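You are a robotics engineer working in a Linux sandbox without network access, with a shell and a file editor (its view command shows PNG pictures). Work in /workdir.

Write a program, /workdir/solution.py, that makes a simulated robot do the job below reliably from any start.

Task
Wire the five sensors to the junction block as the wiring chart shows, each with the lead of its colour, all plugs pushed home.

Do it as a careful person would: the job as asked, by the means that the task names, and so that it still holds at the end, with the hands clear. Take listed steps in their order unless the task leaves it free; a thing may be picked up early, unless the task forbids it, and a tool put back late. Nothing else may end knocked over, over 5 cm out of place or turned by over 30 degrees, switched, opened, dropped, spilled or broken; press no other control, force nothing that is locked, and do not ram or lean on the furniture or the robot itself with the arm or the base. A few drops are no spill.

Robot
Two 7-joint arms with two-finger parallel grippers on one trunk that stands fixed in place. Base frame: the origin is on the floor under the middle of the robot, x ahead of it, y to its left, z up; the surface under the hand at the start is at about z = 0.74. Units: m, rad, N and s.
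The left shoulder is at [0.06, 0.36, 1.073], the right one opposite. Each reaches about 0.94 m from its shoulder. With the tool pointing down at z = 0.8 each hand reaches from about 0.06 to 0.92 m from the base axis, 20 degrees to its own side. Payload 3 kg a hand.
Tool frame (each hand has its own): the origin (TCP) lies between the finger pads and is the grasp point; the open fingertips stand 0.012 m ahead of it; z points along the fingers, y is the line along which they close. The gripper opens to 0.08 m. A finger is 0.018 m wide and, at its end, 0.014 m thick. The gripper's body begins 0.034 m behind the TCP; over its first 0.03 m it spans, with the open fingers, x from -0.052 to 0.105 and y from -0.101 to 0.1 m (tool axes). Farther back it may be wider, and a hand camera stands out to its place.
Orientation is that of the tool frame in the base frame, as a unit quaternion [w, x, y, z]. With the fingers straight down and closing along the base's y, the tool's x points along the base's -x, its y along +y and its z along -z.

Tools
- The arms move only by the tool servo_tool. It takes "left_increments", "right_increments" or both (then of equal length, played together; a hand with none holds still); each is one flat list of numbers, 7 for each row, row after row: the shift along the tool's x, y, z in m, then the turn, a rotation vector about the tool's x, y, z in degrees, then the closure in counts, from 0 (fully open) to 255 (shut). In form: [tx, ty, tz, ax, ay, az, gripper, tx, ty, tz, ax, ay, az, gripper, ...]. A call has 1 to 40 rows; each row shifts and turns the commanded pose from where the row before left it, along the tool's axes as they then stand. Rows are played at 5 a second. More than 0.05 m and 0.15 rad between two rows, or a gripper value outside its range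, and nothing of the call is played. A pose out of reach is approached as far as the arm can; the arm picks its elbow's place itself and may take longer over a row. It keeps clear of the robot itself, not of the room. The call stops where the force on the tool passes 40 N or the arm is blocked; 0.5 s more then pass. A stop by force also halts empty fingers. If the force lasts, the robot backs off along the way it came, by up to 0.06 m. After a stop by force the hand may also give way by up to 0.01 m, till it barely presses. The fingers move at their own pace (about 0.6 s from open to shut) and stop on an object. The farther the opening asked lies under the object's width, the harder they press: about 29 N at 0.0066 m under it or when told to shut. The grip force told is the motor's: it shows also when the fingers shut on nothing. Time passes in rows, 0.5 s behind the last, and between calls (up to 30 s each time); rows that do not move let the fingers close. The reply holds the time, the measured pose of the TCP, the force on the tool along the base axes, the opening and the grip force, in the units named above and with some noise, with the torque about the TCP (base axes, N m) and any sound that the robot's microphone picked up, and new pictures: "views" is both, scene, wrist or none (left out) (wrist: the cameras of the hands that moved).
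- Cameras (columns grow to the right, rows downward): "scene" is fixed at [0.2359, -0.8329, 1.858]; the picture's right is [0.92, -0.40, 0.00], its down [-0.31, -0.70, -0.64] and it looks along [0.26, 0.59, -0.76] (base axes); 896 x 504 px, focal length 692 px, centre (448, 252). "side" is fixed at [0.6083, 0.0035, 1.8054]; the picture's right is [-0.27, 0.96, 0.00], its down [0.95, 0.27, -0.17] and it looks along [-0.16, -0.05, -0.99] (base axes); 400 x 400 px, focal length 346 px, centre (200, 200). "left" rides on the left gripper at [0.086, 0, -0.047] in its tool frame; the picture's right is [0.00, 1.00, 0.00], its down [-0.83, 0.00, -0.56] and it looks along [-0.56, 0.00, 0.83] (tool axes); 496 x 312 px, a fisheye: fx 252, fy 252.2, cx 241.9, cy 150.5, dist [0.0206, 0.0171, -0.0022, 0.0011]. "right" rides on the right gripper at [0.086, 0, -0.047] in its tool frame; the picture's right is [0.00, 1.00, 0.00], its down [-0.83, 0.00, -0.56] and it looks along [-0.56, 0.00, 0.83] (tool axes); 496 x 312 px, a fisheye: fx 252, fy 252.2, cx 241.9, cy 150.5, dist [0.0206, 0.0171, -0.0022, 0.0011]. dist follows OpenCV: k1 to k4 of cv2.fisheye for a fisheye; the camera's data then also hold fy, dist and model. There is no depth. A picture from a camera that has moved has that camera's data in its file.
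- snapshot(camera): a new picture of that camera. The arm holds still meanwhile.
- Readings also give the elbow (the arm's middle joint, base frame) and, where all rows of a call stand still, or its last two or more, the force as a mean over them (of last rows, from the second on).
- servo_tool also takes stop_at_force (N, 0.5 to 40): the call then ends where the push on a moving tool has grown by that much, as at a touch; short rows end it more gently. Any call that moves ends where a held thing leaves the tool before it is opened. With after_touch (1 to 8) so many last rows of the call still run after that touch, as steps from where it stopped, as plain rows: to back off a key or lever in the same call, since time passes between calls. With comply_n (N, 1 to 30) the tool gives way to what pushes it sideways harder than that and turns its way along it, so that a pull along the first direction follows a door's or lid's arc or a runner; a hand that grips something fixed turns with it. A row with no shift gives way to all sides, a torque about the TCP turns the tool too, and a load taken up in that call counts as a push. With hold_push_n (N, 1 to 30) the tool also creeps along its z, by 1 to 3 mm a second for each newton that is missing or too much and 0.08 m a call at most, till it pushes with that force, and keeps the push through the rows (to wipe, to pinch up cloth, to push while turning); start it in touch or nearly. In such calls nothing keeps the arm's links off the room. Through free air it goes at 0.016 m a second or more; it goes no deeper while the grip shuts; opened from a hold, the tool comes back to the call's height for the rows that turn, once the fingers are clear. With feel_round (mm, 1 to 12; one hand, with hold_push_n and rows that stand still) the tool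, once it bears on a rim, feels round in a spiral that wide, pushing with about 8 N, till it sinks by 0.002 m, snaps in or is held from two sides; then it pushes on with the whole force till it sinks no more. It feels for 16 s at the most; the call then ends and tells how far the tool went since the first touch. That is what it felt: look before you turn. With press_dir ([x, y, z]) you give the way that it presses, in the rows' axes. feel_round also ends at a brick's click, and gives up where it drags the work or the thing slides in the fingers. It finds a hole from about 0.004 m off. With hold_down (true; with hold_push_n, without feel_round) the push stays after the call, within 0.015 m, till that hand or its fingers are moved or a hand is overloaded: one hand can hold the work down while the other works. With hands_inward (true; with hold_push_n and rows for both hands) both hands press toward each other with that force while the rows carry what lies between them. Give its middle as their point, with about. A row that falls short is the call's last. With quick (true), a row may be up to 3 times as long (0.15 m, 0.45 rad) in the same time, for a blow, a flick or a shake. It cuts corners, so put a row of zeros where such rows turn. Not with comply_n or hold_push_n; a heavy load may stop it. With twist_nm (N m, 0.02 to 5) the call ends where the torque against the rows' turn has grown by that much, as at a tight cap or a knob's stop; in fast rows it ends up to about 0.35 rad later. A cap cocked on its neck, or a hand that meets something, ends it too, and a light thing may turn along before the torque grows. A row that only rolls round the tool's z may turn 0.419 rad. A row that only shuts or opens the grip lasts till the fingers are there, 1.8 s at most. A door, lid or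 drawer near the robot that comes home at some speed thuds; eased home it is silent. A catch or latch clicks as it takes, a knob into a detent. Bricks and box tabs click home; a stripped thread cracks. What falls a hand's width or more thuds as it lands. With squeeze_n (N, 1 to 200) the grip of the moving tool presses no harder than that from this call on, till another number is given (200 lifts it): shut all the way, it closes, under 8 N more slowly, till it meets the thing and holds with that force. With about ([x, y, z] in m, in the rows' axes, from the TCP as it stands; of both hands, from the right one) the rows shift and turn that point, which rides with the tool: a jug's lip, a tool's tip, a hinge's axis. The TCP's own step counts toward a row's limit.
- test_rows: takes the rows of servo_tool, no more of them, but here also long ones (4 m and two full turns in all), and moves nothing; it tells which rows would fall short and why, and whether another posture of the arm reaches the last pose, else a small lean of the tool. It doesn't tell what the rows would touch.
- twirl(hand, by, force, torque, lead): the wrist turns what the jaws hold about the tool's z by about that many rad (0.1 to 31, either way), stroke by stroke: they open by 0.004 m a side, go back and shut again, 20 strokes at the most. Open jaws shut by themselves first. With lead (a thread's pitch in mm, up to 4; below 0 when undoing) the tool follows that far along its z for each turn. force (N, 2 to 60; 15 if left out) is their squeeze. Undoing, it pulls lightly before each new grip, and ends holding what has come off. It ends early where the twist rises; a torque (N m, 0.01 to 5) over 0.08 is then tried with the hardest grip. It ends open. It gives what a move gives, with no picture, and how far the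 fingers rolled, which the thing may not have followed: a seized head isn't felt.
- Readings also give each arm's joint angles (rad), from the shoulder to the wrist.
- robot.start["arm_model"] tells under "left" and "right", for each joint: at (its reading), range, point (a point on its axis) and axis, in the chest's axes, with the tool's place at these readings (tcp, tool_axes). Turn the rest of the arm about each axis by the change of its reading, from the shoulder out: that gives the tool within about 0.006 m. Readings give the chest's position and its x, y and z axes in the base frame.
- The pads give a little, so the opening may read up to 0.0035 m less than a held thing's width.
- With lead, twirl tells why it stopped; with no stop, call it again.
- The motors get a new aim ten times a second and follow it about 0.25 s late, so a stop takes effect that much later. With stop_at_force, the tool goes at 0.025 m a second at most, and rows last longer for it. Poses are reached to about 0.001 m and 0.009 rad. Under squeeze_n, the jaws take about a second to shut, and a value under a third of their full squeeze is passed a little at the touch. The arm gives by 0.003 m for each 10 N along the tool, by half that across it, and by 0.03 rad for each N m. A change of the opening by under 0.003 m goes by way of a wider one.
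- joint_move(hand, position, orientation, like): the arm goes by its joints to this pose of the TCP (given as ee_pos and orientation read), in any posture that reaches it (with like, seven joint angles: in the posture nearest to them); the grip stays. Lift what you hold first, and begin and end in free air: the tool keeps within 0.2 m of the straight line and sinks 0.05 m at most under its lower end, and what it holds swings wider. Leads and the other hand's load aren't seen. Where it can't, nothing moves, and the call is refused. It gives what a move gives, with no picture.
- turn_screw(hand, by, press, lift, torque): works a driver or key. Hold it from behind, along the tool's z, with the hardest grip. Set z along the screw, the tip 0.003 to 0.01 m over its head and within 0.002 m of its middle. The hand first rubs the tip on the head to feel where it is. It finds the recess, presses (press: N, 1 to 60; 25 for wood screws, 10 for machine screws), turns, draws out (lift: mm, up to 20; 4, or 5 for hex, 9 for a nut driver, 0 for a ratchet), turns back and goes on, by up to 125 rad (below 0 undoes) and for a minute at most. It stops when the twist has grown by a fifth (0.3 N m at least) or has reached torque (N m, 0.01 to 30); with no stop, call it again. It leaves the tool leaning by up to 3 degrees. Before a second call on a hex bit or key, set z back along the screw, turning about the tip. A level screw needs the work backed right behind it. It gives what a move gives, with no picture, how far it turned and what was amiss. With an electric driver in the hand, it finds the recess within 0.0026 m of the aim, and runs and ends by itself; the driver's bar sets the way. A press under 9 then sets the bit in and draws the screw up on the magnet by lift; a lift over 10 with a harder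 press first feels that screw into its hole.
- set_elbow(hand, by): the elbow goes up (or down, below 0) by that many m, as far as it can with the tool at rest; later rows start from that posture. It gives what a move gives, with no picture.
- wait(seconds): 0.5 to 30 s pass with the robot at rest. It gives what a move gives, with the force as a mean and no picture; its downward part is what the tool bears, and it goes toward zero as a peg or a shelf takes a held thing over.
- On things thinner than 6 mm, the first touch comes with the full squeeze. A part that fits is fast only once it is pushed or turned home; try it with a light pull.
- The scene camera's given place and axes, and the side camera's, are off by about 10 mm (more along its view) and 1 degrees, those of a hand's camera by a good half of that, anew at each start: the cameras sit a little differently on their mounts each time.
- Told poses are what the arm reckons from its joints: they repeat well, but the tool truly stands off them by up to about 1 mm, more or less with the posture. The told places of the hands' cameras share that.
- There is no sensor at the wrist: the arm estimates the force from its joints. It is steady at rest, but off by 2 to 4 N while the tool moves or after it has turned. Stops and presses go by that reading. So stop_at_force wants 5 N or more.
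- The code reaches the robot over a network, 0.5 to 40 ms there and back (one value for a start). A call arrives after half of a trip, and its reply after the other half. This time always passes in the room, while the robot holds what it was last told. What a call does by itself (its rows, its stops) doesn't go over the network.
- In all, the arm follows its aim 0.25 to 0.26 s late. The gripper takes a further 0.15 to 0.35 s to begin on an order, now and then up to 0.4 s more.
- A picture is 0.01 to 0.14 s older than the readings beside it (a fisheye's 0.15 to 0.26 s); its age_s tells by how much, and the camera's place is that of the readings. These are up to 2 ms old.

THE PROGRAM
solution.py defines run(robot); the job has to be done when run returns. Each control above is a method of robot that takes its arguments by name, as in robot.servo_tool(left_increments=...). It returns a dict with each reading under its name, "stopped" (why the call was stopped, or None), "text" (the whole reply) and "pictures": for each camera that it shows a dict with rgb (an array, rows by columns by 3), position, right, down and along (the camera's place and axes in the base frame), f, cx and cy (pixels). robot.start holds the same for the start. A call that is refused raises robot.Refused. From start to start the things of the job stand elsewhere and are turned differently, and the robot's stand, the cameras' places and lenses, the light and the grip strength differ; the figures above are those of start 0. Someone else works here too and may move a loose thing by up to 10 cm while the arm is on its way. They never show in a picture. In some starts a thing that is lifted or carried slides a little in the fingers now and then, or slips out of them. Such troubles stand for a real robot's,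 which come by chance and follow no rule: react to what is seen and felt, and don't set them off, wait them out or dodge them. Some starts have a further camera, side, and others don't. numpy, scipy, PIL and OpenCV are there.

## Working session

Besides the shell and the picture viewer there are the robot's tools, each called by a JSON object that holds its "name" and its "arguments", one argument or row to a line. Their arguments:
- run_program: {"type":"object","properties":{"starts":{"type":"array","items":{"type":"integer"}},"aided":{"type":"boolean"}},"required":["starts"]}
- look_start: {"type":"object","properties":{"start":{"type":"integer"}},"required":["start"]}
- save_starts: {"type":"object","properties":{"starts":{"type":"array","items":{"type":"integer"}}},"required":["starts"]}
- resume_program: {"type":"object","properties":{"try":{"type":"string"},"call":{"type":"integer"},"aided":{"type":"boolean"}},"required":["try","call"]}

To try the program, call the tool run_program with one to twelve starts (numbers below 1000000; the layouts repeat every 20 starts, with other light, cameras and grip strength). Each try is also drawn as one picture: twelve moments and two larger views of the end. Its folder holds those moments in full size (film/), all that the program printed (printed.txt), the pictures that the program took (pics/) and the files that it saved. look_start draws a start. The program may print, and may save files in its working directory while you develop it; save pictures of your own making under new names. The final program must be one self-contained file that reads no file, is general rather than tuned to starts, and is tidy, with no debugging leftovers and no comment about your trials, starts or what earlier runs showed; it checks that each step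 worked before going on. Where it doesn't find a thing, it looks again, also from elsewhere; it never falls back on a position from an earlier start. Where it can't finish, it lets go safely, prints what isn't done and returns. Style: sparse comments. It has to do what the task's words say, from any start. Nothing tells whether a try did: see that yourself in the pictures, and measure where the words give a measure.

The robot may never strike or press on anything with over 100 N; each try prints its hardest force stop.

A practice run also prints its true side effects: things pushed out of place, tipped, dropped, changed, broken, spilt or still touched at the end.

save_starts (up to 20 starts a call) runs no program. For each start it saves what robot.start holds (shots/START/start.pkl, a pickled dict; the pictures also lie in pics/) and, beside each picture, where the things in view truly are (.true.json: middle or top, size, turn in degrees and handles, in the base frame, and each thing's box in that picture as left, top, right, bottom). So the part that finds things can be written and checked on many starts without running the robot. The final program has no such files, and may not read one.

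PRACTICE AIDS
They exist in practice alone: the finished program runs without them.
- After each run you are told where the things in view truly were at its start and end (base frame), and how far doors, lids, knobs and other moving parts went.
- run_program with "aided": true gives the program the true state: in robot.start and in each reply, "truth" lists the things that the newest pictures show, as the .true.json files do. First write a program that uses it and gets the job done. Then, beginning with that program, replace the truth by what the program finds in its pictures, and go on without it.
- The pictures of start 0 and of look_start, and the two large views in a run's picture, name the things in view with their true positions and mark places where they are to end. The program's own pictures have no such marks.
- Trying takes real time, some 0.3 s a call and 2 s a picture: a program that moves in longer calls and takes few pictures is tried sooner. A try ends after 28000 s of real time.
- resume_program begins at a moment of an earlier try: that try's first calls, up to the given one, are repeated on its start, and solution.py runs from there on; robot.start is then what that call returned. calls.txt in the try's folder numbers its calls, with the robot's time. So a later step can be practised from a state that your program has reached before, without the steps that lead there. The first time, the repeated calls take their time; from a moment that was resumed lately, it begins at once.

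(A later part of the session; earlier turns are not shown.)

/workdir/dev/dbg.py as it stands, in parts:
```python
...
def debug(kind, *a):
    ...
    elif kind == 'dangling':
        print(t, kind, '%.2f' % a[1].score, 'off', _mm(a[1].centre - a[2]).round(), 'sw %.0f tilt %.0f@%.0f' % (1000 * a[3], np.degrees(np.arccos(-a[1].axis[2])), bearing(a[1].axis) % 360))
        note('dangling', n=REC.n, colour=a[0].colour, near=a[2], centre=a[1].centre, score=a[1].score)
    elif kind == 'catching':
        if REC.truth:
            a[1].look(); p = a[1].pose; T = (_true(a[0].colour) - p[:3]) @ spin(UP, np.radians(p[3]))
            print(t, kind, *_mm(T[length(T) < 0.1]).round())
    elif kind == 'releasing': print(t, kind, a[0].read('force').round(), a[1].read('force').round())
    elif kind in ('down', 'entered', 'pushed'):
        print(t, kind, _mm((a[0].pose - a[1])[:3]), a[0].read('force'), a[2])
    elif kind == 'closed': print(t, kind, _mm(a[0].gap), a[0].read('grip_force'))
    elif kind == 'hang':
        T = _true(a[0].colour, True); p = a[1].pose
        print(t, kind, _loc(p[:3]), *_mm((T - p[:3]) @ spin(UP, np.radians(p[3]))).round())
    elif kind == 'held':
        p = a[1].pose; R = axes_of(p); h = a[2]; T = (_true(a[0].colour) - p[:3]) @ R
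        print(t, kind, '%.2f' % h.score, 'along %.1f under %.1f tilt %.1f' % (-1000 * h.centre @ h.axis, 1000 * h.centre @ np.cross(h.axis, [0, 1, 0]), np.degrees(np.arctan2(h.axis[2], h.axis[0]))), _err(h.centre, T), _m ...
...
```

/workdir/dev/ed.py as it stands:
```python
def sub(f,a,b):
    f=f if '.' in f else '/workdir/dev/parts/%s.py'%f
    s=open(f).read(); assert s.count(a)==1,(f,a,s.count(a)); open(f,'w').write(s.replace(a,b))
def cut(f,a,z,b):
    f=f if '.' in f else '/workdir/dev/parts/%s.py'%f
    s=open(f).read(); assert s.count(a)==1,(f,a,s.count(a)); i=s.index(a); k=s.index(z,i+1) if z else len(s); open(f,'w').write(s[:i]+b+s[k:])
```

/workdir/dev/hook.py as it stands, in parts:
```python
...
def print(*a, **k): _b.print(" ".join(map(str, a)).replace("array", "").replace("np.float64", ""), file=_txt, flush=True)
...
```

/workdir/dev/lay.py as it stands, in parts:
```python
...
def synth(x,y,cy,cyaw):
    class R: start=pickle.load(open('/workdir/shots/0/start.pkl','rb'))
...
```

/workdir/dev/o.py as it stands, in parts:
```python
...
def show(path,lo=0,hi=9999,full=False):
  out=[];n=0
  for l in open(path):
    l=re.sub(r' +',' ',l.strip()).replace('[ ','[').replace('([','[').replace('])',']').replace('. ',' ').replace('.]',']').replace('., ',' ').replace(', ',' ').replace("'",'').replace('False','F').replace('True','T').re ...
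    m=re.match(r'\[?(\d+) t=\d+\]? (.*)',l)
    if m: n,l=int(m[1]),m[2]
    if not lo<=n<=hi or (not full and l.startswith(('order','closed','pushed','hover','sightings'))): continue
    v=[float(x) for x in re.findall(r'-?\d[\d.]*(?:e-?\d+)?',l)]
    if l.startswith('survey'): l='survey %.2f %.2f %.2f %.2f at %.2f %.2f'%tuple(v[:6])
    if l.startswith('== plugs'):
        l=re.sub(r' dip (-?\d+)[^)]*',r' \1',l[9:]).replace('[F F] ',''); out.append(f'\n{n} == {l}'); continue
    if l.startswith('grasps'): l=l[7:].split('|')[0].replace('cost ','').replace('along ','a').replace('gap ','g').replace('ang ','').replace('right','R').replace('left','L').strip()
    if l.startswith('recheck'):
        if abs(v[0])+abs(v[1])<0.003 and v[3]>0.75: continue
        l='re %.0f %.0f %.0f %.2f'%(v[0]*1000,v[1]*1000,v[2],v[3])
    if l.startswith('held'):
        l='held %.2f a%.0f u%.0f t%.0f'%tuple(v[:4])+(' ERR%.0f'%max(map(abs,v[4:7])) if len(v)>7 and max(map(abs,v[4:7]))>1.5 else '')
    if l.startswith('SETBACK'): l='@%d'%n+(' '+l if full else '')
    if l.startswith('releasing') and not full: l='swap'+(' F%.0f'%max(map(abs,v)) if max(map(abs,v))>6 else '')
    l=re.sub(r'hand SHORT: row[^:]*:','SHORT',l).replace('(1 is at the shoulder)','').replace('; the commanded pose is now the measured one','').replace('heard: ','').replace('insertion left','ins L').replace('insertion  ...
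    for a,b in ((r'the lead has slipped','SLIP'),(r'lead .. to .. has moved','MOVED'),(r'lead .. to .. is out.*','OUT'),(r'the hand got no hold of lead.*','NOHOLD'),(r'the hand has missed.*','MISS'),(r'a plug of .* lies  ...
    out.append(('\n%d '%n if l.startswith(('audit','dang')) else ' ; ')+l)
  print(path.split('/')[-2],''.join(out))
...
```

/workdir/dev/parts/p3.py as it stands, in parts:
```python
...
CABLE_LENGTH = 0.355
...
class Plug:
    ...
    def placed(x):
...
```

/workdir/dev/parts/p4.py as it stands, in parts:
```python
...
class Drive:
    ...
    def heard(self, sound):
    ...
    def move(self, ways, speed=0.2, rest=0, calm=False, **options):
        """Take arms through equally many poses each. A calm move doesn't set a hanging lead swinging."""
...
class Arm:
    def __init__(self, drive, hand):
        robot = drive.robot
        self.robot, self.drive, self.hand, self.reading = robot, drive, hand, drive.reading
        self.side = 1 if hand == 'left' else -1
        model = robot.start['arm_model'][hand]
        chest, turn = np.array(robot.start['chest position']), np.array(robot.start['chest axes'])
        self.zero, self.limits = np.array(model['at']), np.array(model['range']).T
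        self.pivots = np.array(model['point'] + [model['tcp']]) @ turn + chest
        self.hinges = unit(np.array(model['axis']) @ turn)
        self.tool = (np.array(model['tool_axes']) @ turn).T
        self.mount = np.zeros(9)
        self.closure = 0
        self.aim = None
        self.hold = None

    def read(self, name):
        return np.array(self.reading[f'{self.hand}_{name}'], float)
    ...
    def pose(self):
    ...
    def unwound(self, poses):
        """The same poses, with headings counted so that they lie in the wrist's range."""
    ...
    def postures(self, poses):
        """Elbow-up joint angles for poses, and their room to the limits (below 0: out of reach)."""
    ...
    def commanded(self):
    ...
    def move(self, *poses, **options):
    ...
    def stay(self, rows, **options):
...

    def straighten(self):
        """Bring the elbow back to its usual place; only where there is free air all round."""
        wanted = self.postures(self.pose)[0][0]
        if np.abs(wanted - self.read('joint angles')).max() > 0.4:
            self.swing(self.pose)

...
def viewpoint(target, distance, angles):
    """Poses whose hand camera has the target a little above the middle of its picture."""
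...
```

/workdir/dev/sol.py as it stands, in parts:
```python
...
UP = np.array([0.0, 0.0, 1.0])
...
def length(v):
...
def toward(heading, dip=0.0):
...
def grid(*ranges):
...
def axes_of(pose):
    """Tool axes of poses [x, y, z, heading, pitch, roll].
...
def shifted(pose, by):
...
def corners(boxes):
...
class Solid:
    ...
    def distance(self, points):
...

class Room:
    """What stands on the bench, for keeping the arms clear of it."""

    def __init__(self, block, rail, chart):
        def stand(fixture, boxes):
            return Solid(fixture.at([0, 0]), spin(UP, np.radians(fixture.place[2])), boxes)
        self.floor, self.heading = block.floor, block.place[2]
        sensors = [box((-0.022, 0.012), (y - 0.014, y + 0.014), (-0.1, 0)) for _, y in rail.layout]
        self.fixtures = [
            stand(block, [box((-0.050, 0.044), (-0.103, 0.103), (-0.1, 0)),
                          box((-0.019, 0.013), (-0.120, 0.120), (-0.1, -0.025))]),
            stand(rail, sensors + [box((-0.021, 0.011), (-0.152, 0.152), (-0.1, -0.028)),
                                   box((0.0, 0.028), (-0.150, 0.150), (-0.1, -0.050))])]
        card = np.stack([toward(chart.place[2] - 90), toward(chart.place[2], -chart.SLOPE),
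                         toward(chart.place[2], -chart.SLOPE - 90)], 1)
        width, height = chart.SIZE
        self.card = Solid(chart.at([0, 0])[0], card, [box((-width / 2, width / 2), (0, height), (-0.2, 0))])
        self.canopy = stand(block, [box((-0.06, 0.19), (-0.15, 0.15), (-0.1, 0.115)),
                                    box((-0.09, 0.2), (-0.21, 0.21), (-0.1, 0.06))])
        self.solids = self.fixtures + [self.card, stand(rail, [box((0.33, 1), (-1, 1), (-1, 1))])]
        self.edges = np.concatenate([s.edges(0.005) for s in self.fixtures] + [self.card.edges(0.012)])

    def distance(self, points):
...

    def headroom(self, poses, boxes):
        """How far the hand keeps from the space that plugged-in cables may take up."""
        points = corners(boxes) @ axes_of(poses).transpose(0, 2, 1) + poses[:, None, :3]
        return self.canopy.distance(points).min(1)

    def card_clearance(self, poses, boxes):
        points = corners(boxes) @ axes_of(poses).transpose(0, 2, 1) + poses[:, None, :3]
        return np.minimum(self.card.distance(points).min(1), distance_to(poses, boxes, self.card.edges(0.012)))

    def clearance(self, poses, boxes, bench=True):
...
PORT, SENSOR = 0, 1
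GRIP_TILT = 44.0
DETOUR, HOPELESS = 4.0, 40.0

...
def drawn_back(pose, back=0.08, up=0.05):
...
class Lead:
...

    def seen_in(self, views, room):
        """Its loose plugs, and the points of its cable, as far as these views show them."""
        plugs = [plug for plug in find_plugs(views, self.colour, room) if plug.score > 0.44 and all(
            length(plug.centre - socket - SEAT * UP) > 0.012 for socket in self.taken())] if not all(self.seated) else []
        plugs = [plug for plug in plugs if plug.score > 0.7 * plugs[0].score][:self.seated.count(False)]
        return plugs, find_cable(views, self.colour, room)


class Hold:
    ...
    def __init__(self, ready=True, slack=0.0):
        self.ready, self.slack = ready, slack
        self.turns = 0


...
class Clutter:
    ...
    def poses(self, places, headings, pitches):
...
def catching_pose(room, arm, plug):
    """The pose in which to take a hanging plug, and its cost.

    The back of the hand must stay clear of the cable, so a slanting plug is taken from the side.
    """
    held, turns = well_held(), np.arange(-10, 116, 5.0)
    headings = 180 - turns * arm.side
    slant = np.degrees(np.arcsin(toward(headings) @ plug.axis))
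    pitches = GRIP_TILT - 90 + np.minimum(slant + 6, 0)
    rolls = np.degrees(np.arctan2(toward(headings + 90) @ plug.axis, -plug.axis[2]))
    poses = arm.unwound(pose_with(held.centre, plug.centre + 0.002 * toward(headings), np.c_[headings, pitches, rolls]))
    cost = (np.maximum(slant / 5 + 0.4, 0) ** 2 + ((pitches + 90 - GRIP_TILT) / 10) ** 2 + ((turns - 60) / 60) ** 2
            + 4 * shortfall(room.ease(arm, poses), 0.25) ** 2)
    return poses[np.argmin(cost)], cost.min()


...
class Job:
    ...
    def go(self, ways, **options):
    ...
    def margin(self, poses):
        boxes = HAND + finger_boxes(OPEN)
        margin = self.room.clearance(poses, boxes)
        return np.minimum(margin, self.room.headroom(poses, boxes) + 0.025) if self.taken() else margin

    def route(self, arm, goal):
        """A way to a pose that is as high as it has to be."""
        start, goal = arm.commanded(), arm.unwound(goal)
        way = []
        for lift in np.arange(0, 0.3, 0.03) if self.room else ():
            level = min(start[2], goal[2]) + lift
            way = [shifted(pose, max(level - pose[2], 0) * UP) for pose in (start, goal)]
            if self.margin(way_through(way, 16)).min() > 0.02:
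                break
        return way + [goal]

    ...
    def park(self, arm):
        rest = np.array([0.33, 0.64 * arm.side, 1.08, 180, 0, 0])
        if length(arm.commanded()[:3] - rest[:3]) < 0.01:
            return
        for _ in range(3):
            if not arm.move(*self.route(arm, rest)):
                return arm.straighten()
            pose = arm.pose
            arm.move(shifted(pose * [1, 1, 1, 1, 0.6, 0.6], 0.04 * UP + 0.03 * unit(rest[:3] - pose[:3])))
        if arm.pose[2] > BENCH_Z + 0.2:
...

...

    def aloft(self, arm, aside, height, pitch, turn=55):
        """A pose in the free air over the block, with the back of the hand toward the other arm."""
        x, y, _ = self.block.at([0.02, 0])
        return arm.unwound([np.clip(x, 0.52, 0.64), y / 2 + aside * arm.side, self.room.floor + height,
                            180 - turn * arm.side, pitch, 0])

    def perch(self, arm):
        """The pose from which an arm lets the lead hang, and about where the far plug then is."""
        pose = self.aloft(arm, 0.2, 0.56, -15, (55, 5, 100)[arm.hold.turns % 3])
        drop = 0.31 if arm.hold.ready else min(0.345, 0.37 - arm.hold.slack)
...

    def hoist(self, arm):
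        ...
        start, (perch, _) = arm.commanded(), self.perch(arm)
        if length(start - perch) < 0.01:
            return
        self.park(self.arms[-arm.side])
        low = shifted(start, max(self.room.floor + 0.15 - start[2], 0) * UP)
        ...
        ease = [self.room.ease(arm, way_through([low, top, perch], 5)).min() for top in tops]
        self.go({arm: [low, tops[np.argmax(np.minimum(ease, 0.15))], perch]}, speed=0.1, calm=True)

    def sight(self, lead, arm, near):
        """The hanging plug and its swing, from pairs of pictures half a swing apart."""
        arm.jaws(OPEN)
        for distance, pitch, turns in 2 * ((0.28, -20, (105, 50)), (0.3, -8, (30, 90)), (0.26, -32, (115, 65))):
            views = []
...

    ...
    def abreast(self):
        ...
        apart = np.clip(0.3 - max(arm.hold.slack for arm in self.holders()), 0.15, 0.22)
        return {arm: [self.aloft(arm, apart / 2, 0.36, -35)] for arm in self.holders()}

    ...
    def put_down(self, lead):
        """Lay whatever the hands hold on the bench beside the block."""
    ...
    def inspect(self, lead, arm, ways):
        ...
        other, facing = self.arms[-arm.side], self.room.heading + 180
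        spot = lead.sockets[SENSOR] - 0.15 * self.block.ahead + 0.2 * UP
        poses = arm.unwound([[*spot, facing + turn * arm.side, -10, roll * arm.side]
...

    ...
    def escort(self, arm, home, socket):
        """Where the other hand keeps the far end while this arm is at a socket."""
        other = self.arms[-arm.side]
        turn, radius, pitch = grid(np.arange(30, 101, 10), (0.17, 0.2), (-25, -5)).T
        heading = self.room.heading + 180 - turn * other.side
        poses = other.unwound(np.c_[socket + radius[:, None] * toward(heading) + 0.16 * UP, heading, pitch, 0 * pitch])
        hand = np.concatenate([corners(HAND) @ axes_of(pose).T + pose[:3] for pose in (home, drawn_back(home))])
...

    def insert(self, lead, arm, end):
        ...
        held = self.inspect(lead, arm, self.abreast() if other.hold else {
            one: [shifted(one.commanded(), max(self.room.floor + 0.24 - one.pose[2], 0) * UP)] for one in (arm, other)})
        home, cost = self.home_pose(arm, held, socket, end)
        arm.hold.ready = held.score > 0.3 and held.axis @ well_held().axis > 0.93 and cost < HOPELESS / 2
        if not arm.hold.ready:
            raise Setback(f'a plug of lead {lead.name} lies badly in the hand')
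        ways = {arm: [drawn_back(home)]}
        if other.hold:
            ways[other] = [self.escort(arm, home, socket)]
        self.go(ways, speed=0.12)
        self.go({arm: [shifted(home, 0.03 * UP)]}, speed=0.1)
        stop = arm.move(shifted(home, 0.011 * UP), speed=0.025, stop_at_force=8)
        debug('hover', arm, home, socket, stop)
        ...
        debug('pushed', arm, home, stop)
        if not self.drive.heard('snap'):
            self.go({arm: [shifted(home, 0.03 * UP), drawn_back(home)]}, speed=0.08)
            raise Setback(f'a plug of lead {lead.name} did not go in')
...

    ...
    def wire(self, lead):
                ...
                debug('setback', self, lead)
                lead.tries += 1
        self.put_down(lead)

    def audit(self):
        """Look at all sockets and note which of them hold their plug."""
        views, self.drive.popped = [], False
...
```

View /workdir/v/a.png

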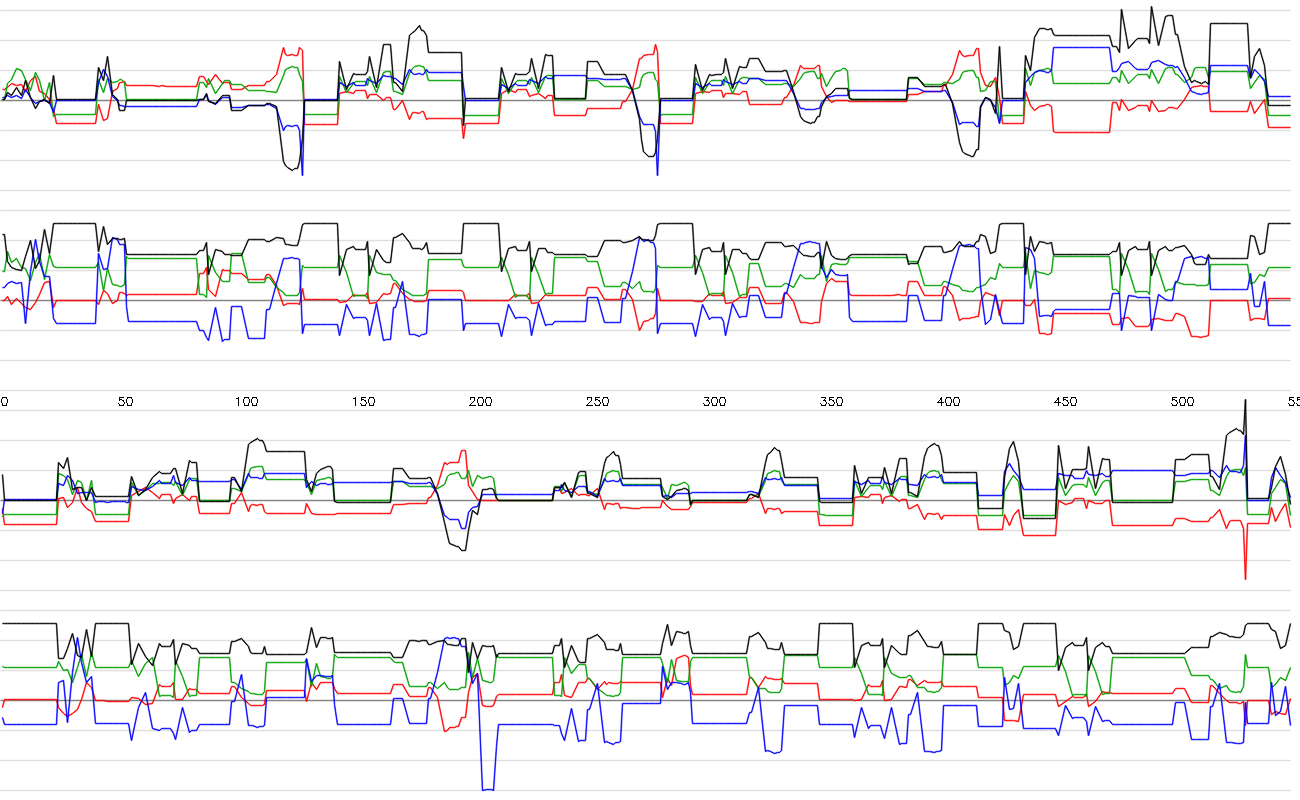

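```bash
cd /workdir/dev; cat > t.py <<'EOF'
from lay import *
j=synth(0.66,0,0,0); R,L=j.arms[-1],j.arms[1]
for p in ([0.5,0.7,1.05],[0.55,0.66,1.03],[0.5,0.75,1.03],[0.56,0.7,1.05]): print(p,L.postures(np.r_[p,180,0,0])[0].round(2))
for x in (0.52,0.61):
  for y in (0.13,0.18,0.25):
    for h in (0.56,0.61):
        perch=np.array([x,y,0.74+h,125,-15,0]); q,r=L.postures(perch)
        near=perch[:3]-0.06*toward(125)-0.31*UP
        v=R.unwound(viewpoint(near,0.28,grid(180+np.array([30,50,70,85,95,105]),[-20],[0])))
        c=R.unwound(np.c_[np.tile(near,(5,1)),grid(180+np.array([0,30,60,90,110]),[-49],[0])])
        print(x,y,h,'hold %.2f j2 %.1f'%(r[0],q[0,1]),'view',R.postures(v)[1].round(2),'catch',R.postures(c)[1].round(2))
EOF
python3 t.py
```

```text
[0.5, 0.7, 1.05] [[-0.66  0.04  0.    2.07 -0.    1.03 -0.66]]
[0.55, 0.66, 1.03] [[-0.55  0.12  0.    2.03 -0.    0.99 -0.55]]
[0.5, 0.75, 1.03] [[-0.73  0.16  0.    1.98 -0.    1.01 -0.73]]
[0.56, 0.7, 1.05] [[-0.6   0.19  0.    1.88 -0.    1.07 -0.6 ]]
0.52 0.13 0.56 hold 1.19 j2 -0.3 view [0.84 0.83 0.93 1.06 1.18 1.07] catch [0.2  0.1  0.1  0.73 1.06]
0.52 0.13 0.61 hold 1.01 j2 -0.2 view [0.95 0.94 1.04 1.17 1.09 0.95] catch [0.32 0.1  0.23 0.79 1.12]
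0.52 0.18 0.56 hold 1.15 j2 -0.3 view [0.95 0.92 1.01 1.13 1.12 0.98] catch [0.28 0.1  0.1  0.67 1.02]
0.52 0.18 0.61 hold 1.06 j2 -0.3 view [1.07 1.04 1.13 1.12 1.   0.85] catch [0.37 0.12 0.13 0.73 1.08]
0.52 0.25 0.56 hold 1.11 j2 -0.4 view [1.   0.94 1.01 1.08 0.95 0.8 ] catch [0.36 0.1  0.1  0.6  0.92]
0.52 0.25 0.61 hold 1.10 j2 -0.3 view [1.11 1.07 1.1  0.96 0.83 0.66] catch [0.43 0.21 0.1  0.67 0.9 ]
0.61 0.13 0.56 hold 0.89 j2 0.0 view [0.94 0.96 1.09 1.   0.85 0.66] catch [0.38 0.1  0.19 0.82 0.85]
0.61 0.13 0.61 hold 0.69 j2 0.1 view [1.06 1.08 1.06 0.88 0.71 0.49] catch [0.5  0.1  0.3  0.88 0.82]
0.61 0.18 0.56 hold 0.95 j2 -0.0 view [0.97 0.97 1.08 0.9  0.74 0.53] catch [0.45 0.1  0.14 0.77 0.73]
0.61 0.18 0.61 hold 0.75 j2 0.0 view [1.09 1.09 0.96 0.77 0.59 0.33] catch [0.55 0.1  0.25 0.84 0.7 ]
0.61 0.25 0.56 hold 0.99 j2 -0.1 view [0.99 1.01 0.9  0.71 0.52 0.23] catch [0.54 0.12 0.15 0.74 0.48]
0.61 0.25 0.61 hold 0.80 j2 -0.0 view [ 0.87  0.9   0.77  0.56  0.33 -1.  ] catch [0.62 0.22 0.25 0.74 0.45]
```

```bash
cd /workdir/dev; cat > e.py <<'EOF'
from ed import *
cut('p5','        self.canopy =','        self.solids =','')
cut('p5','    def headroom','    def card_clearance','')
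sub('p5','''class Room:''','''def placed(boxes, poses):
    """The corners of the tool's boxes at each pose."""
    return corners(boxes) @ axes_of(poses).transpose(0, 2, 1) + poses[:, None, :3]


class Room:''')
sub('p5','''        points = corners(boxes) @ axes_of(poses).transpose(0, 2, 1) + poses[:, None, :3]
        return np.minimum(self.card.distance(points).min(1), distance_to''','''        points = placed(boxes, poses)
        return np.minimum(self.card.distance(points).min(1), distance_to''')
sub('p5','''        points = corners(boxes) @ axes_of(poses).transpose(0, 2, 1) + poses[:, None, :3]
''','''        points = placed(boxes, poses)
''')
s=open('parts/p3.py').read().replace('placed(','posed('); open('parts/p3.py','w').write(s)
sub('p6','''    def seen_in(self''','''    def headroom(self, points):
        """About how far points are from anywhere that the cable may arch to once it is wired."""
        return (sum(length(points - socket - 0.06 * UP) for socket in self.sockets) + 0.045 - CABLE_LENGTH) / 2

    def seen_in(self''')
sub('p6','pitches = GRIP_TILT - 90 + np.minimum(slant + 6, 0)','pitches = CATCH_PITCH + np.minimum(slant + 6, 0)')
sub('p6','(pitches + 90 - GRIP_TILT)','(pitches - CATCH_PITCH)')
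sub('p6','((turns - 60) / 60)','((turns - 70) / 60)')
sub('p6','GRIP_TILT = 44.0\n','GRIP_TILT, CATCH_PITCH = 44.0, -48.0\n')
cut('p7','        margin = self.room.clearance(poses, boxes)','    def route','''        arches = [lead.headroom(placed(boxes, poses)).min(1) + 0.015 for lead in self.leads if all(lead.seated)]
        return np.min([self.room.clearance(poses, boxes)] + arches, 0)

''')
sub('p7','np.arange(0, 0.3, 0.03) if self.room','np.arange(0, 0.36, 0.03) if self.room')
sub('p7','''        rest = np.array([0.33, 0.64 * arm.side, 1.08, 180, 0, 0])
        if length(arm.commanded()[:3] - rest[:3]) < 0.01:
            return
        for _ in range(3):
            if not arm.move(*self.route(arm, rest)):
                return arm.straighten()''','''        rest = arm.rest
        for _ in range(3):
            if length(arm.commanded()[:3] - rest[:3]) < 0.01 or not arm.move(*self.route(arm, rest)):
                return arm.straighten(0.6)''')
sub('p4','''        self.hold = None
''','''        self.hold = None
        self.rest = np.array([0.55, 0.68 * self.side, 1.05, 180, 0, 0])
''')
sub('p4','def straighten(self):','def straighten(self, tolerance):')
sub('p4','''.max() > 0.4:
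            self.swing''','''.max() > tolerance:
            self.swing''')
sub('p7','''turn=55):''','''turn=65):''')
sub('p7','np.clip(x, 0.52, 0.64), y / 2 +','np.clip(x, 0.54, 0.61), y / 3 +')
sub('p7','self.aloft(arm, 0.2, 0.56, -15,','self.aloft(arm, 0.18, 0.6, -15,')
sub('p7','apart / 2, 0.36, -35','apart / 2, 0.4, -35')
sub('p7','((0.28, -20, (105, 50)), (0.3, -8, (30, 90)), (0.26, -32, (115, 65)))','((0.28, -20, (40, 95)), (0.3, -8, (85, 25)), (0.26, -32, (55, 100)))')
sub('p7','''        if length(start - perch) < 0.01:
            return
''','''        if length((start - perch) / ([0.005] * 3 + [3] * 3)) < 1:
            return
''')
sub('p7','''perch]}, speed=0.1, calm=True)
''','''perch]}, speed=0.1, calm=True)
        arm.straighten(1.1)
''')
sub('p7','- 0.15 * self.block.ahead + 0.2 * UP','- 0.13 * self.block.ahead + 0.22 * UP')
sub('p7','(0.17, 0.2), (-25, -5)).T','(0.15, 0.18), (-20, 0)).T')
sub('p7','toward(heading) + 0.16 * UP','toward(heading) + 0.21 * UP')
sub('p7','self.room.floor + 0.24 - one.pose[2]','self.room.floor + 0.27 - one.pose[2]')
sub('p7','''        ways = {arm: [drawn_back(home)]}
        if other.hold:
            ways[other] = [self.escort(arm, home, socket)]
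        self.go(ways, speed=0.12)
        self.go({arm: [shifted(home, 0.03 * UP)]}, speed=0.1)
''','''        aside = self.escort(arm, home, socket) if other.hold else self.aloft(other, 0.4, 0.34, 0, 30)
        self.go({arm: [drawn_back(home, 0.08, 0.1)], other: [aside]}, speed=0.15)
        self.go({arm: [drawn_back(home), shifted(home, 0.03 * UP)]}, speed=0.1)
''')
sub('p7','''        if not self.drive.heard('snap'):
            self.go(''','''        if not self.drive.heard('snap') and arm.pose[2] < home[2] + 0.005:
            arm.move(np.r_[home[:2], arm.pose[2], home[3:]], speed=0.03)
            arm.stay(8, hold_push_n=22, press_dir=held.axis.tolist())
            arm.aim = None
            debug('again', arm, home, stop)
        if not self.drive.heard('snap'):
            self.go(''')
sub('p7','''        arm.hold.ready = held.score > 0.3 and''','''        arm.hold.uses += 1
        arm.hold.ready = arm.hold.uses < 4 and held.score > 0.3 and''')
sub('p6','self.turns = 0','self.turns = self.uses = 0')
sub('p7','''                lead.tries += 1
        self.put_down(lead)
''','''                lead.tries += 1
        for _ in range(4):
            with contextlib.suppress(Setback):
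                self.put_down(lead)
''')
sub('dbg.py',"('down', 'entered', 'pushed')","('down', 'again', 'pushed')")
sub('o.py',"""    if l.startswith('SETBACK')""","""    if l.startswith('dangling'): l=re.sub(r'off \\[[^\\]]*\\] ','',l).replace('sw ','s').replace('tilt ','')
    if l.startswith('catch ') and not full:
        if v[-1]<1: continue
    if l.startswith('SETBACK')""")
sub('o.py',"('audit','dang')","('audit',)")
sub('o.py',"""    if l.startswith('survey')""","""    if l.startswith('audit'): l='audit '+' '.join(a for a in l[6:].split(' | ') if (float(a.split()[1])<0.5 or abs(float(a.split()[2]))>1.5))
    if l.startswith('survey')""")
EOF
python3 e.py; python3 build.py hook.py dbg.py
```

```text
(no output)
```

{"name": "run_program", "arguments": {
  "starts": [0,5,16,9],
  "aided": true
}}

```text
start 0: the program ran to its end; ended at 975 s after 506 calls; force stops 0; side effects: none; picture: runs/017_start0/film.png
truly, at the start (base frame, m): yellow lead middle [0.555, -0.387, 0.743]; yellow plug middle [0.563, -0.273, 0.747], turned 161.0 degrees; yellow plug middle [0.609, -0.286, 0.747], turned -14.0 degrees; orange lead middle [0.451, 0.145, 0.743]; orange plug middle [0.38, 0.063, 0.747], turned 156.0 degrees; orange plug middle [0.422, 0.03, 0.747], turned 151.0 degrees; green lead middle [0.785, 0.236, 0.743]; green plug middle [0.719, 0.142, 0.747], turned 153.0 degrees; green plug middle [0.763, 0.123, 0.747], turned 143.0 degrees; purple lead middle [0.385, -0.298, 0.743]; purple plug middle [0.424, -0.191, 0.747], turned 145.0 degrees; purple plug middle [0.465, -0.216, 0.747], turned -30.0 degrees; black lead middle [0.45, 0.242, 0.745]; black plug middle [0.386, 0.146, 0.747], turned 159.0 degrees; black plug middle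 [0.441, 0.127, 0.747], turned 172.0 degrees; wiring chart middle [0.848, -0.131, 0.873], turned -88.0 degrees
truly, at the end (base frame, m): yellow lead middle [0.57, 0.063, 0.811]; yellow plug middle [0.662, 0.071, 0.814], turned -54.0 degrees; yellow plug middle [0.483, 0.022, 0.787], turned 11.0 degrees; orange lead middle [0.595, -0.041, 0.871]; orange plug middle [0.662, 0.01, 0.813], turned 41.0 degrees; orange plug middle [0.532, 0.022, 0.787], turned 172.0 degrees; green lead middle [0.58, -0.092, 0.889]; green plug middle [0.483, -0.074, 0.787], turned -67.0 degrees; green plug middle [0.662, -0.05, 0.813], turned -102.0 degrees; purple lead middle [0.577, -0.111, 0.846]; purple plug middle [0.532, -0.026, 0.787], turned 20.0 degrees; purple plug middle [0.662, -0.11, 0.813], turned 112.0 degrees; black lead middle [0.616, -0.099, 0.869]; black plug middle [0.532, -0.122, 0.787], turned -175.0 degrees; black plug middle [0.662, -0.17, 0.813], turned -145.0 degrees
505 t=970 seated 10 tries [0, 2, 0, 1, 0]

start 5: the program ran to its end; ended at 911 s after 439 calls; force stops 0; side effects: none; picture: runs/017_start5/film.png
truly, at the start (base frame, m): yellow lead middle [0.722, -0.421, 0.743]; yellow plug middle [0.718, -0.306, 0.747], turned 167.0 degrees; yellow plug middle [0.765, -0.315, 0.747], turned -8.0 degrees; orange lead middle [0.542, 0.163, 0.743]; orange plug middle [0.564, 0.051, 0.747], turned -161.0 degrees; orange plug middle [0.608, 0.07, 0.747], turned 26.0 degrees; green lead middle [0.731, 0.218, 0.743]; green plug middle [0.763, 0.108, 0.747], turned 29.0 degrees; green plug middle [0.805, 0.131, 0.747], turned -159.0 degrees; purple lead middle [0.642, -0.456, 0.743]; purple plug middle [0.589, -0.355, 0.747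], turned -167.0 degrees; purple plug middle [0.635, -0.342, 0.747], turned 17.0 degrees; black lead middle [0.724, 0.152, 0.746]; black plug middle [0.691, 0.046, 0.747], turned -12.0 degrees; black plug middle [0.738, 0.036, 0.747], turned -11.0 degrees
truly, at the end (base frame, m): yellow lead middle [0.738, -0.058, 0.862]; yellow plug middle [0.633, -0.028, 0.787], turned -27.0 degrees; yellow plug middle [0.812, 0.02, 0.813], turned -104.0 degrees; orange lead middle [0.767, 0.028, 0.843]; orange plug middle [0.682, -0.028, 0.787], turned -175.0 degrees; orange plug middle [0.812, -0.04, 0.813], turned -115.0 degrees; green lead middle [0.719, -0.141, 0.888]; green plug middle [0.812, -0.1, 0.813], turned -39.0 degrees; green plug middle [0.632, -0.124, 0.787], turned 102.0 degrees; purple lead middle [0.634, 0.222, 0.746]; purple plug middle [0.741, 0.298, 0.747], turned -115.0 degrees; purple plug middle [0.712, 0.099, 0.751], turned 100.0 degrees; black lead middle [0.731, 0.208, 0.75]; black plug middle [0.724, 0.319, 0.753], turned 97.0 degrees; black plug middle [0.663, 0.278, 0.747], turned 158.0 degrees
438 t=906 seated 6 tries [0, 0, 0, 10, 10]

start 16: the program ran to its end; ended at 1226 s after 656 calls; force stops 0; side effects: none; picture: runs/017_start16/film.png
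truly, at the start (base frame, m): yellow lead middle [0.539, -0.325, 0.743]; yellow plug middle [0.48, -0.227, 0.747], turned -164.0 degrees; yellow plug middle [0.526, -0.212, 0.747], turned 21.0 degrees; orange lead middle [0.352, 0.215, 0.746]; orange plug middle [0.314, 0.107, 0.747], turned -8.0 degrees; orange plug middle [0.357, 0.103, 0.747], turned -9.0 degrees; green lead middle [0.638, 0.347, 0.743]; green plug middle [0.601, 0.239, 0.747], turned 169.0 degrees; green plug middle [0.648, 0.233, 0.747], turned 159.0 degrees; purple lead middle [0.456, -0.321, 0.743]; purple plug middle [0.383, -0.232, 0.747], turned -155.0 degrees; purple plug middle [0.426, -0.21, 0.747], turned 29.0 degrees; black lead middle [0.417, 0.269, 0.745]; black plug middle [0.468, 0.173, 0.747], turned 30.0 degrees; black plug middle [0.499, 0.185, 0.747], turned 35.0 degrees; wiring chart middle [0.776, -0.085, 0.873], turned -81.0 degrees
truly, at the end (base frame, m): yellow lead middle [0.517, 0.116, 0.891]; yellow plug middle [0.612, 0.12, 0.814], turned -146.0 degrees; yellow plug middle [0.432, 0.072, 0.787], turned -9.0 degrees; orange lead middle [0.549, 0.014, 0.852]; orange plug middle [0.612, 0.061, 0.813], turned 113.0 degrees; orange plug middle [0.482, 0.072, 0.787], turned -103.0 degrees; green lead middle [0.533, -0.039, 0.889]; green plug middle [0.433, -0.024, 0.787], turned -108.0 degrees; green plug middle [0.612, 0.0, 0.813], turned 123.0 degrees; purple lead middle [0.581, 0.022, 0.842]; purple plug middle [0.481, 0.024, 0.788], turned -74.0 degrees; purple plug middle [0.612, -0.06, 0.813], turned 68.0 degrees; black lead middle [0.57, -0.05, 0.861]; black plug middle [0.612, -0.12, 0.813], turned 27.0 degrees; black plug middle [0.482, -0.072, 0.787],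 turned 27.0 degrees
655 t=1221 seated 10 tries [1, 9, 0, 0, 0]

start 9: the program ran to its end; ended at 894 s after 462 calls; force stops 0; side effects: none; picture: runs/017_start9/film.png
truly, at the start (base frame, m): yellow lead middle [0.541, -0.249, 0.743]; yellow plug middle [0.562, -0.137, 0.747], turned 155.0 degrees; yellow plug middle [0.606, -0.155, 0.747], turned -21.0 degrees; orange lead middle [0.444, 0.345, 0.743]; orange plug middle [0.394, 0.243, 0.747], turned 162.0 degrees; orange plug middle [0.44, 0.232, 0.747], turned -11.0 degrees; green lead middle [0.625, 0.366, 0.743]; green plug middle [0.596, 0.255, 0.747], turned 174.0 degrees; green plug middle [0.644, 0.253, 0.747], turned 164.0 degrees; purple lead middle [0.375, -0.205, 0.743]; purple plug middle [0.362, -0.091, 0.747], turned 172.0 degrees; purple plug middle [0.41, -0.096, 0.747], turned -4.0 degrees; black lead middle [0.546, 0.315, 0.743]; black plug middle [0.499, 0.211, 0.747], turned 164.0 degrees; black plug middle [0.546, 0.201, 0.747], turned 154.0 degrees; wiring chart middle [0.83, 0.116, 0.873], turned -101.0 degrees
truly, at the end (base frame, m): yellow lead middle [0.56, 0.164, 0.892]; yellow plug middle [0.662, 0.17, 0.813], turned -123.0 degrees; yellow plug middle [0.483, 0.122, 0.787], turned 90.0 degrees; orange lead middle [0.589, 0.094, 0.899]; orange plug middle [0.532, 0.122, 0.787], turned -122.0 degrees; orange plug middle [0.662, 0.11, 0.813], turned 125.0 degrees; green lead middle [0.569, 0.023, 0.896]; green plug middle [0.483, 0.026, 0.787], turned -98.0 degrees; green plug middle [0.662, 0.05, 0.813], turned 107.0 degrees; purple lead middle [0.601, -0.012, 0.82]; purple plug middle [0.532, 0.074, 0.787], turned 50.0 degrees; purple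 plug middle [0.662, -0.009, 0.814], turned -80.0 degrees; black lead middle [0.632, 0.001, 0.83]; black plug middle [0.533, -0.021, 0.788], turned 108.0 degrees; black plug middle [0.662, -0.07, 0.813], turned -96.0 degrees
461 t=890 seated 10 tries [0, 0, 0, 0, 1]
```

```bash
cd /workdir/dev; cp -r parts parts_v2; python3 o.py '017_*' | cut -c1-800
```

```text
017_start0  ; survey 0.09 0.56 0.96 0.99 at 0.51 -0.05
46 == purple (0.69 [-82 -141 6] 0) (0.68 [-42 -166 6] 0) ; L ready 2.0 a-7 g30 [57 0 44] ; dang 0.33 s48 6@75 ; right SHORT the arm would meet the other arm; short by 0.004 m and 0.052 rad) ; right SHORT the arm would meet the other arm; short by 0.01 m and 0.0 rad) ; EARLY ; @68 ; dang 0.73 s0 4@55 ; c [-10 1 -8] ; held 0.55 a-9 u9 t47 ; ins R [245 -43] 0.0 ; snap ; held 0.57 a-7 u12 t44 ; ins L [200 -46] 0.4 ; snap
116 == black (0.73 [-66 176 6] 0) (0.71 [-121 196 6] 0) ; L CABLE 0.04 7.2 a1 g18 [250 0 25] ; dang 0.75 s15 1@312 ; c [-6 0 -49] ; dang 0.91 s0 5@114 ; c [-8 0 -8] ; swap F7 ; dang 0.74 s1 31@200 ; c [-11 3 -9] ; held 0.55 a-8 u8 t46 ; ins R [245 -44] 0.0 ; snap ; held 0.60 a-10 u9 t48 ; ins L [185 -42] 0.1 ; snap
199 == green (0.67 [256 174 7] -1) (0.66 [213 193 6] 0) ; L CABLE 0.05 6.5 a1 g18 [246 0 0] ; dang 0.66 s15 4@171 ; c [-8 -7 -53] ; dang 0.75 s1 5@147 ; c [-8 -3 -6] ; swap ; dang 0.52 s25 19@171 ; c [-12 15 -56] ; stopped in row 3 (left hand): the held thing left the tool ; dang 0.77 s0 14@180 ; c [-10 2 -7] ; held 0.54 a-8 u9 t44 ; ins L [70 -46] 2.4 ; snap ; held 0.50 a-6 u8 t45 ; ins R [145 -45] 0.8 ; snap
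294 == orange (0.68 [-85 80 6] 0) (0.66 [-130 109 6] 0) ; L ready 3.0 a-7 g30 [258 15 44] ; stopped in row 11 (left hand): the held thing left the tool ; SLIP ; @302
309 == orange (0.69 [-89 77 6] 0) (0.68 [-132 92 6] 0) ; L ready 2.9 a-7 g30 [259 0 44] ; dang 0.73 s2 4@195 ; c [-9 -1 -8] ; held 0.61 a-2 u16 t24 ; ins L [115 -66] 10.7 ; stopped in row 5 (left hand): the held thing left the tool ; again [0.6 -0.4 -5.4] [-7 3 23] ; SLIP ; @343 ; dang 0.72 s0 21@224 ; c [-8 6 -6] ; held 0.51 a-8 u8 t49 ; ins L [105 -41] 0.1 ; snap ; held 0.57 a-8 u9 t42 ; ins R [155 -48] 0.5 ; snap
395 == yellow (0.65 [77 -231 6] 0) (0.64 [102 -237 7] 0) ; R CABLE 0.04 6.0 a1 g18 [75 0 0] ; right SHORT joint 1 3 7 at its end ; short by 0.011 m and 0.017 rad) ; dang 0.67 s11 3@9 ; c [-13 -1 -45] ; dang 0.73 s0 4@4 ; c [-10 -2 -4] ; swap ; dang 0.60 s14 11@133 ; c [-11 -15 -51] ; dang 0.72 s2 19@171 ; c [-10 -6 -5] ; held 0.52 a-4 u10 t43 ; ins L [110 -47] 0.0 ; snap ; held 0.56 a-7 u11 t44 ; ins R [160 -46] 0.4 ; snap
505 audit  ; END 10 505 t=970
017_start16  ; survey 0.08 0.55 0.92 0.98 at 0.46 0.00
47 == purple (0.65 [-31 -210 6] 0) (0.65 [-74 -232 6] 0) ; R ready 0.0 a-7 g30 [117 0 44] ; dang 0.52 s26 4@267 ; c [-21 2 -63] ; dang 0.69 s0 3@258 ; c [-10 -2 -7] ; held 0.41 a-9 u7 t44 ; ins R [250 -46] 0.0 ; snap ; held 0.45 a-8 u9 t43 ; ins L [205 -47] 0.9 ; snap
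115 == black (0.59 [43 184 6] 0) (0.58 [11 172 6] 0) ; L CABLE 0.06 10.1 a0 g18 [283 -20 25] ; dang 0.80 s7 4@179 ; c [-9 -2 -51] ; dang 0.87 s1 4@168 ; c [-10 0 -6] ; swap ; dang 0.55 s42 17@187 ; c [-12 -1 -67] ; dang 0.75 s0 15@192 ; c [-12 3 -8] ; held 0.60 a-7 u9 t43 ; ins R [245 -47] 0.0 ; snap ; held 0.57 a-10 u11 t43 ; ins L [195 -47] 0.2 ; snap
210 == green (0.61 [192 233 6] 0) (0.59 [144 239 6] 0) ; L ready 1.2 a-11 g30 [262 0 44] ; dang 0.67 s12 4@121 ; c [-30 1 -52] ; dang 0.71 s0 3@114 ; c [-11 0 -8] ; held 0.48 a-10 u9 t42 ; ins L [125 -48] 4.6 ; snap ; held 0.47 a-9 u10 t44 ; ins R [155 -46] 0.5 ; snap
278 == orange (0.62 [-74 97 7] 0) (0.60 [-98 103 7] 0) ; L CABLE 0.05 6.4 a0 g18 [234 0 0] ; dang -0.06 s20 14@96 ; right SHORT the arm would meet the other arm; short by 0.007 m and 0.07 rad) ; right SHORT the arm would meet the other arm; short by 0.009 m and 0.0 rad) ; EARLY ; @298 ; dang -0.04 s20 11@329 ; right SHORT the arm would meet the other arm; short by 0.004 m and 0.052 rad) ; right SHORT the arm would meet the other arm; short by 0.007 m and 0.0 rad) ; EARLY ; @311 ; dang -0.07 s29 26@229 ; right SHORT the arm would meet the other arm; short by 0.003 m and 0.035 rad) ; right SHORT the arm would meet the other arm; short by 0.007 m and 0.0 rad) ; EARLY ; @324 ; dang -0.10 s32 14@312 ; right SHORT the arm would meet the other arm; short by 0.004 m and 0.035 rad) ; right SHORT th
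434 == orange [F F] ; L CABLE 0.08 5.0 a0 g18 [178 0 0] ; dang 0.59 s7 5@80 ; c [-51 -59 -60] [-12 -1 -50] ; dang 0.66 s0 4@32 ; c [-48 -60 -20] [-8 -1 -10] ; swap F8 ; dang 0.42 s11 51@82 ; left SHORT the arm would meet the other arm; short by 0.004 m and 0.052 rad) ; left SHORT the arm would meet the other arm; short by 0.01 m and 0.0 rad) ; EARLY ; @481 ; dang 0.64 s0 8@217 ; c [-9 0 -8] ; held 0.48 a-9 u8 t43 ; ins L [120 -47] 4.5 ; snap ; held 0.25 a-16 u7 t60 ERR9 ; ins R [150 -30] 0.7 ; BADHOLD ; @514 ; ins L [120 -46] 4.5 ; pop ; swap ; dang 0.71 s0 20@300 ; c [-8 1 -8] ; held 0.46 a-8 u8 t42 ; ins L [120 -48] 4.5 ; snap ; held 0.46 a-9 u9 t46 ; ins R [155 -44] 0.5 ; snap
574 == yellow (0.62 [69 -212 6] 0) (0.61 [24 -227 6] 0) ; R ready 0.0 a-7 g30 [108 0 44] ; dang 0.32 s38 7@158 ; left SHORT the arm would meet the other arm; short by 0.006 m and 0.07 rad) ; left SHORT the arm would meet the other arm; short by 0.01 m and 0.0 rad) ; EARLY ; @595 ; dang 0.67 s0 5@274 ; c [-11 1 -7] ; held 0.47 a-9 u9 t46 ; ins L [115 -44] 0.0 ; snap ; held 0.49 a-7 u10 t41 ; ins R [165 -49] 0.2 ; snap
655 audit  ; END 10 655 t=1221
017_start5  ; survey 0.11 0.53 0.94 0.95 at 0.66 -0.10
45 == purple (0.69 [-22 -242 6] 0) (0.68 [-68 -255 6] 0) ; R ready 1.2 a-11 g30 [104 0 44] ; dang 0.45 s40 3@144 ; c [-22 -2 -78] ; dang 0.76 s1 3@232 ; c [-9 3 -8] ; left SHORT the arm is stretched; short by 0.005 m and 0.017 rad) ; EARLY ; @77 ; left SHORT the arm is stretched; short by 0.004 m and 0.017 rad) ; EARLY ; @79 ; left SHORT the arm is stretched; short by 0.004 m and 0.017 rad) ; EARLY ; @81 ; left SHORT the arm is stretched; short by 0.004 m and 0.017 rad) ; EARLY ; @83 ; left SHORT the arm is stretched; short by 0.004 m and 0.017 rad) ; EARLY ; @85 ; left SHORT the arm is stretched;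 short by 0.004 m and 0.017 rad) ; EARLY ; @87 ; left SHORT the arm is stretched; short by 0.004 m and 0.017 rad) ; EARLY ; @89 ; left SHORT the arm is stretched; short by 0.004 m and 0.017 rad) ;
111 == orange (0.64 [-49 170 6] 0) (0.64 [-93 152 6] 0) ; R ready 2.0 a-7 g30 [293 0 44] ; dang 0.49 s30 6@138 ; c [-23 7 -60] ; dang 0.76 s1 6@186 ; c [-10 2 -9] ; held 0.51 a-7 u10 t44 ; ins R [245 -46] 0.0 ; snap ; held 0.55 a-8 u11 t43 ; ins L [195 -47] 0.3 ; snap
180 == black (0.66 [40 130 6] 0) ; L CABLE 0.10 9.5 a0 g18 [271 0 0] ; dang 0.62 s17 11@155 ; c [-9 -11 -50] ; dang 0.82 s3 9@138 ; c [-9 -5 -6] ; swap ; dang 0.79 s0 5@240 ; c [-7 2 -8] ; left SHORT the arm is stretched; short by 0.007 m and 0.035 rad) ; EARLY ; @226 ; left SHORT the arm is stretched; short by 0.005 m and 0.017 rad) ; EARLY ; @228 ; left SHORT the arm is stretched; short by 0.005 m and 0.017 rad) ; EARLY ; @230 ; left SHORT the arm is stretched; short by 0.006 m and 0.017 rad) ; EARLY ; @232 ; left SHORT the arm is stretched; short by 0.005 m and 0.017 rad) ; EARLY ; @234 ; left SHORT the arm is stretched; short by 0.006 m and 0.017 rad) ; EARLY ; @236 ; left SHORT the arm is stretched; short by 0.005 m and 0.017 rad) ; EARLY ; @238 ; left SHORT the arm is stretched; shor
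262 == yellow (0.61 [61 -207 6] 0) (0.61 [107 -214 6] 0) ; R ready 0.0 a-7 g30 [89 0 44] ; dang 0.64 s22 5@168 ; c [-1 0 -54] ; dang 0.72 s1 4@173 ; c [-11 2 -8] ; held 0.55 a-7 u11 t40 ; ins L [115 -50] 0.0 ; snap ; held 0.49 a-6 u12 t44 ; ins R [155 -46] 0.5 ; snap
331 == green (0.65 [148 230 7] 0) (0.64 [116 210 7] 0) ; L PLUG 16.5 a-3 g21 [296 0 20] ; dang 0.65 s18 4@78 ; c [-16 -3 -51] ; dang 0.76 s1 3@84 ; c [-10 -3 -9] ; swap ; dang 0.60 s31 22@197 ; c [-15 10 -44] ; dang 0.76 s1 21@193 ; c [-10 2 -9] ; held 0.49 a-8 u11 t47 ; ins R [245 -43] 0.0 ; snap ; held 0.51 a-9 u9 t47 ; ins L [185 -43] 0.1 ; snap
438 audit p0- 0.14 3.0 p1- 0.16 6.0 b0- 0.11 8.5 b1- 0.15 9.5 ; END 6 438 t=906
017_start9  ; survey 0.10 0.51 0.89 0.98 at 0.51 0.05
46 == purple (0.68 [-145 -141 7] 1) (0.66 [-98 -146 7] 0) ; R PLUG 4.0 a-3 g30 [444 0 0] ; dang 0.71 s1 5@177 ; c [-8 1 -8] ; swap ; dang 0.69 s1 13@153 ; c [-11 -2 -7] ; held 0.47 a-9 u8 t43 ; ins L [115 -47] 4.5 ; snap ; held 0.46 a-9 u9 t45 ERR2 ; ins R [165 -45] 0.2 ; snap
118 == black (0.69 [-8 161 6] 0) (0.69 [39 150 6] 0) ; L ready 0.0 a-7 g30 [257 0 44] ; dang 0.75 s6 5@167 ; c [-9 -4 -50] ; dang 0.81 s0 7@224 ; catch r [295 -48 -6] 1.2 ; c [-10 0 -9] ; held 0.56 a-10 u10 t43 ; ins R [250 -47] 0.0 ; snap ; held 0.52 a-5 u13 t34 ; ins L [200 -56] 30.8 ; BADHOLD ; @171 ; ins R [250 -46] 0.0 ; pop ; swap ; dang 0.79 s0 30@238 ; c [-6 6 -6] ; held 0.46 a-8 u8 t40 ; ins R [250 -50] 0.0 ; snap ; held 0.47 a-9 u5 t51 ; ins L [200 -39] 0.4 ; snap
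232 == green (0.64 [137 203 6] 0) (0.64 [89 205 6] 0) ; L ready 1.6 a-11 g30 [267 0 44] ; dang 0.57 s21 5@122 ; c [-23 -14 -61] ; dang 0.70 s1 4@111 ; c [-11 -3 -6] ; held 0.49 a-11 u9 t42 ; ins L [115 -48] 3.5 ; snap ; held 0.48 a-8 u10 t41 ; ins R [160 -49] 0.4 ; snap
300 == orange (0.68 [-66 182 6] 0) (0.68 [-113 193 6] 0) ; L ready 0.0 a-7 g30 [257 0 44] ; dang 0.57 s12 4@252 ; c [-24 0 -59] ; dang 0.71 s0 4@91 ; c [-10 0 -6] ; held 0.52 a-8 u9 t44 ; ins L [115 -46] 0.0 ; snap ; held 0.51 a-7 u10 t47 ; ins R [155 -43] 0.5 ; snap
369 == yellow (0.64 [71 -195 6] 0) (0.62 [98 -205 6] 0) ; R CABLE 0.04 5.7 a0 g18 [68 0 0] ; dang 0.57 s17 5@48 ; c [-20 -5 -51] ; dang 0.70 s4 5@307 ; c [-9 1 -8] ; swap F10 ; dang 0.69 s0 21@206 ; c [-10 -4 -5] ; held 0.54 a-9 u8 t47 ; ins L [115 -43] 0.0 ; snap ; held 0.49 a-8 u10 t41 ; ins R [170 -49] 0.2 ; snap
461 audit b0+ 0.56 2.5 b1+ 0.46 -1.0 ; END 10 461 t=890
```

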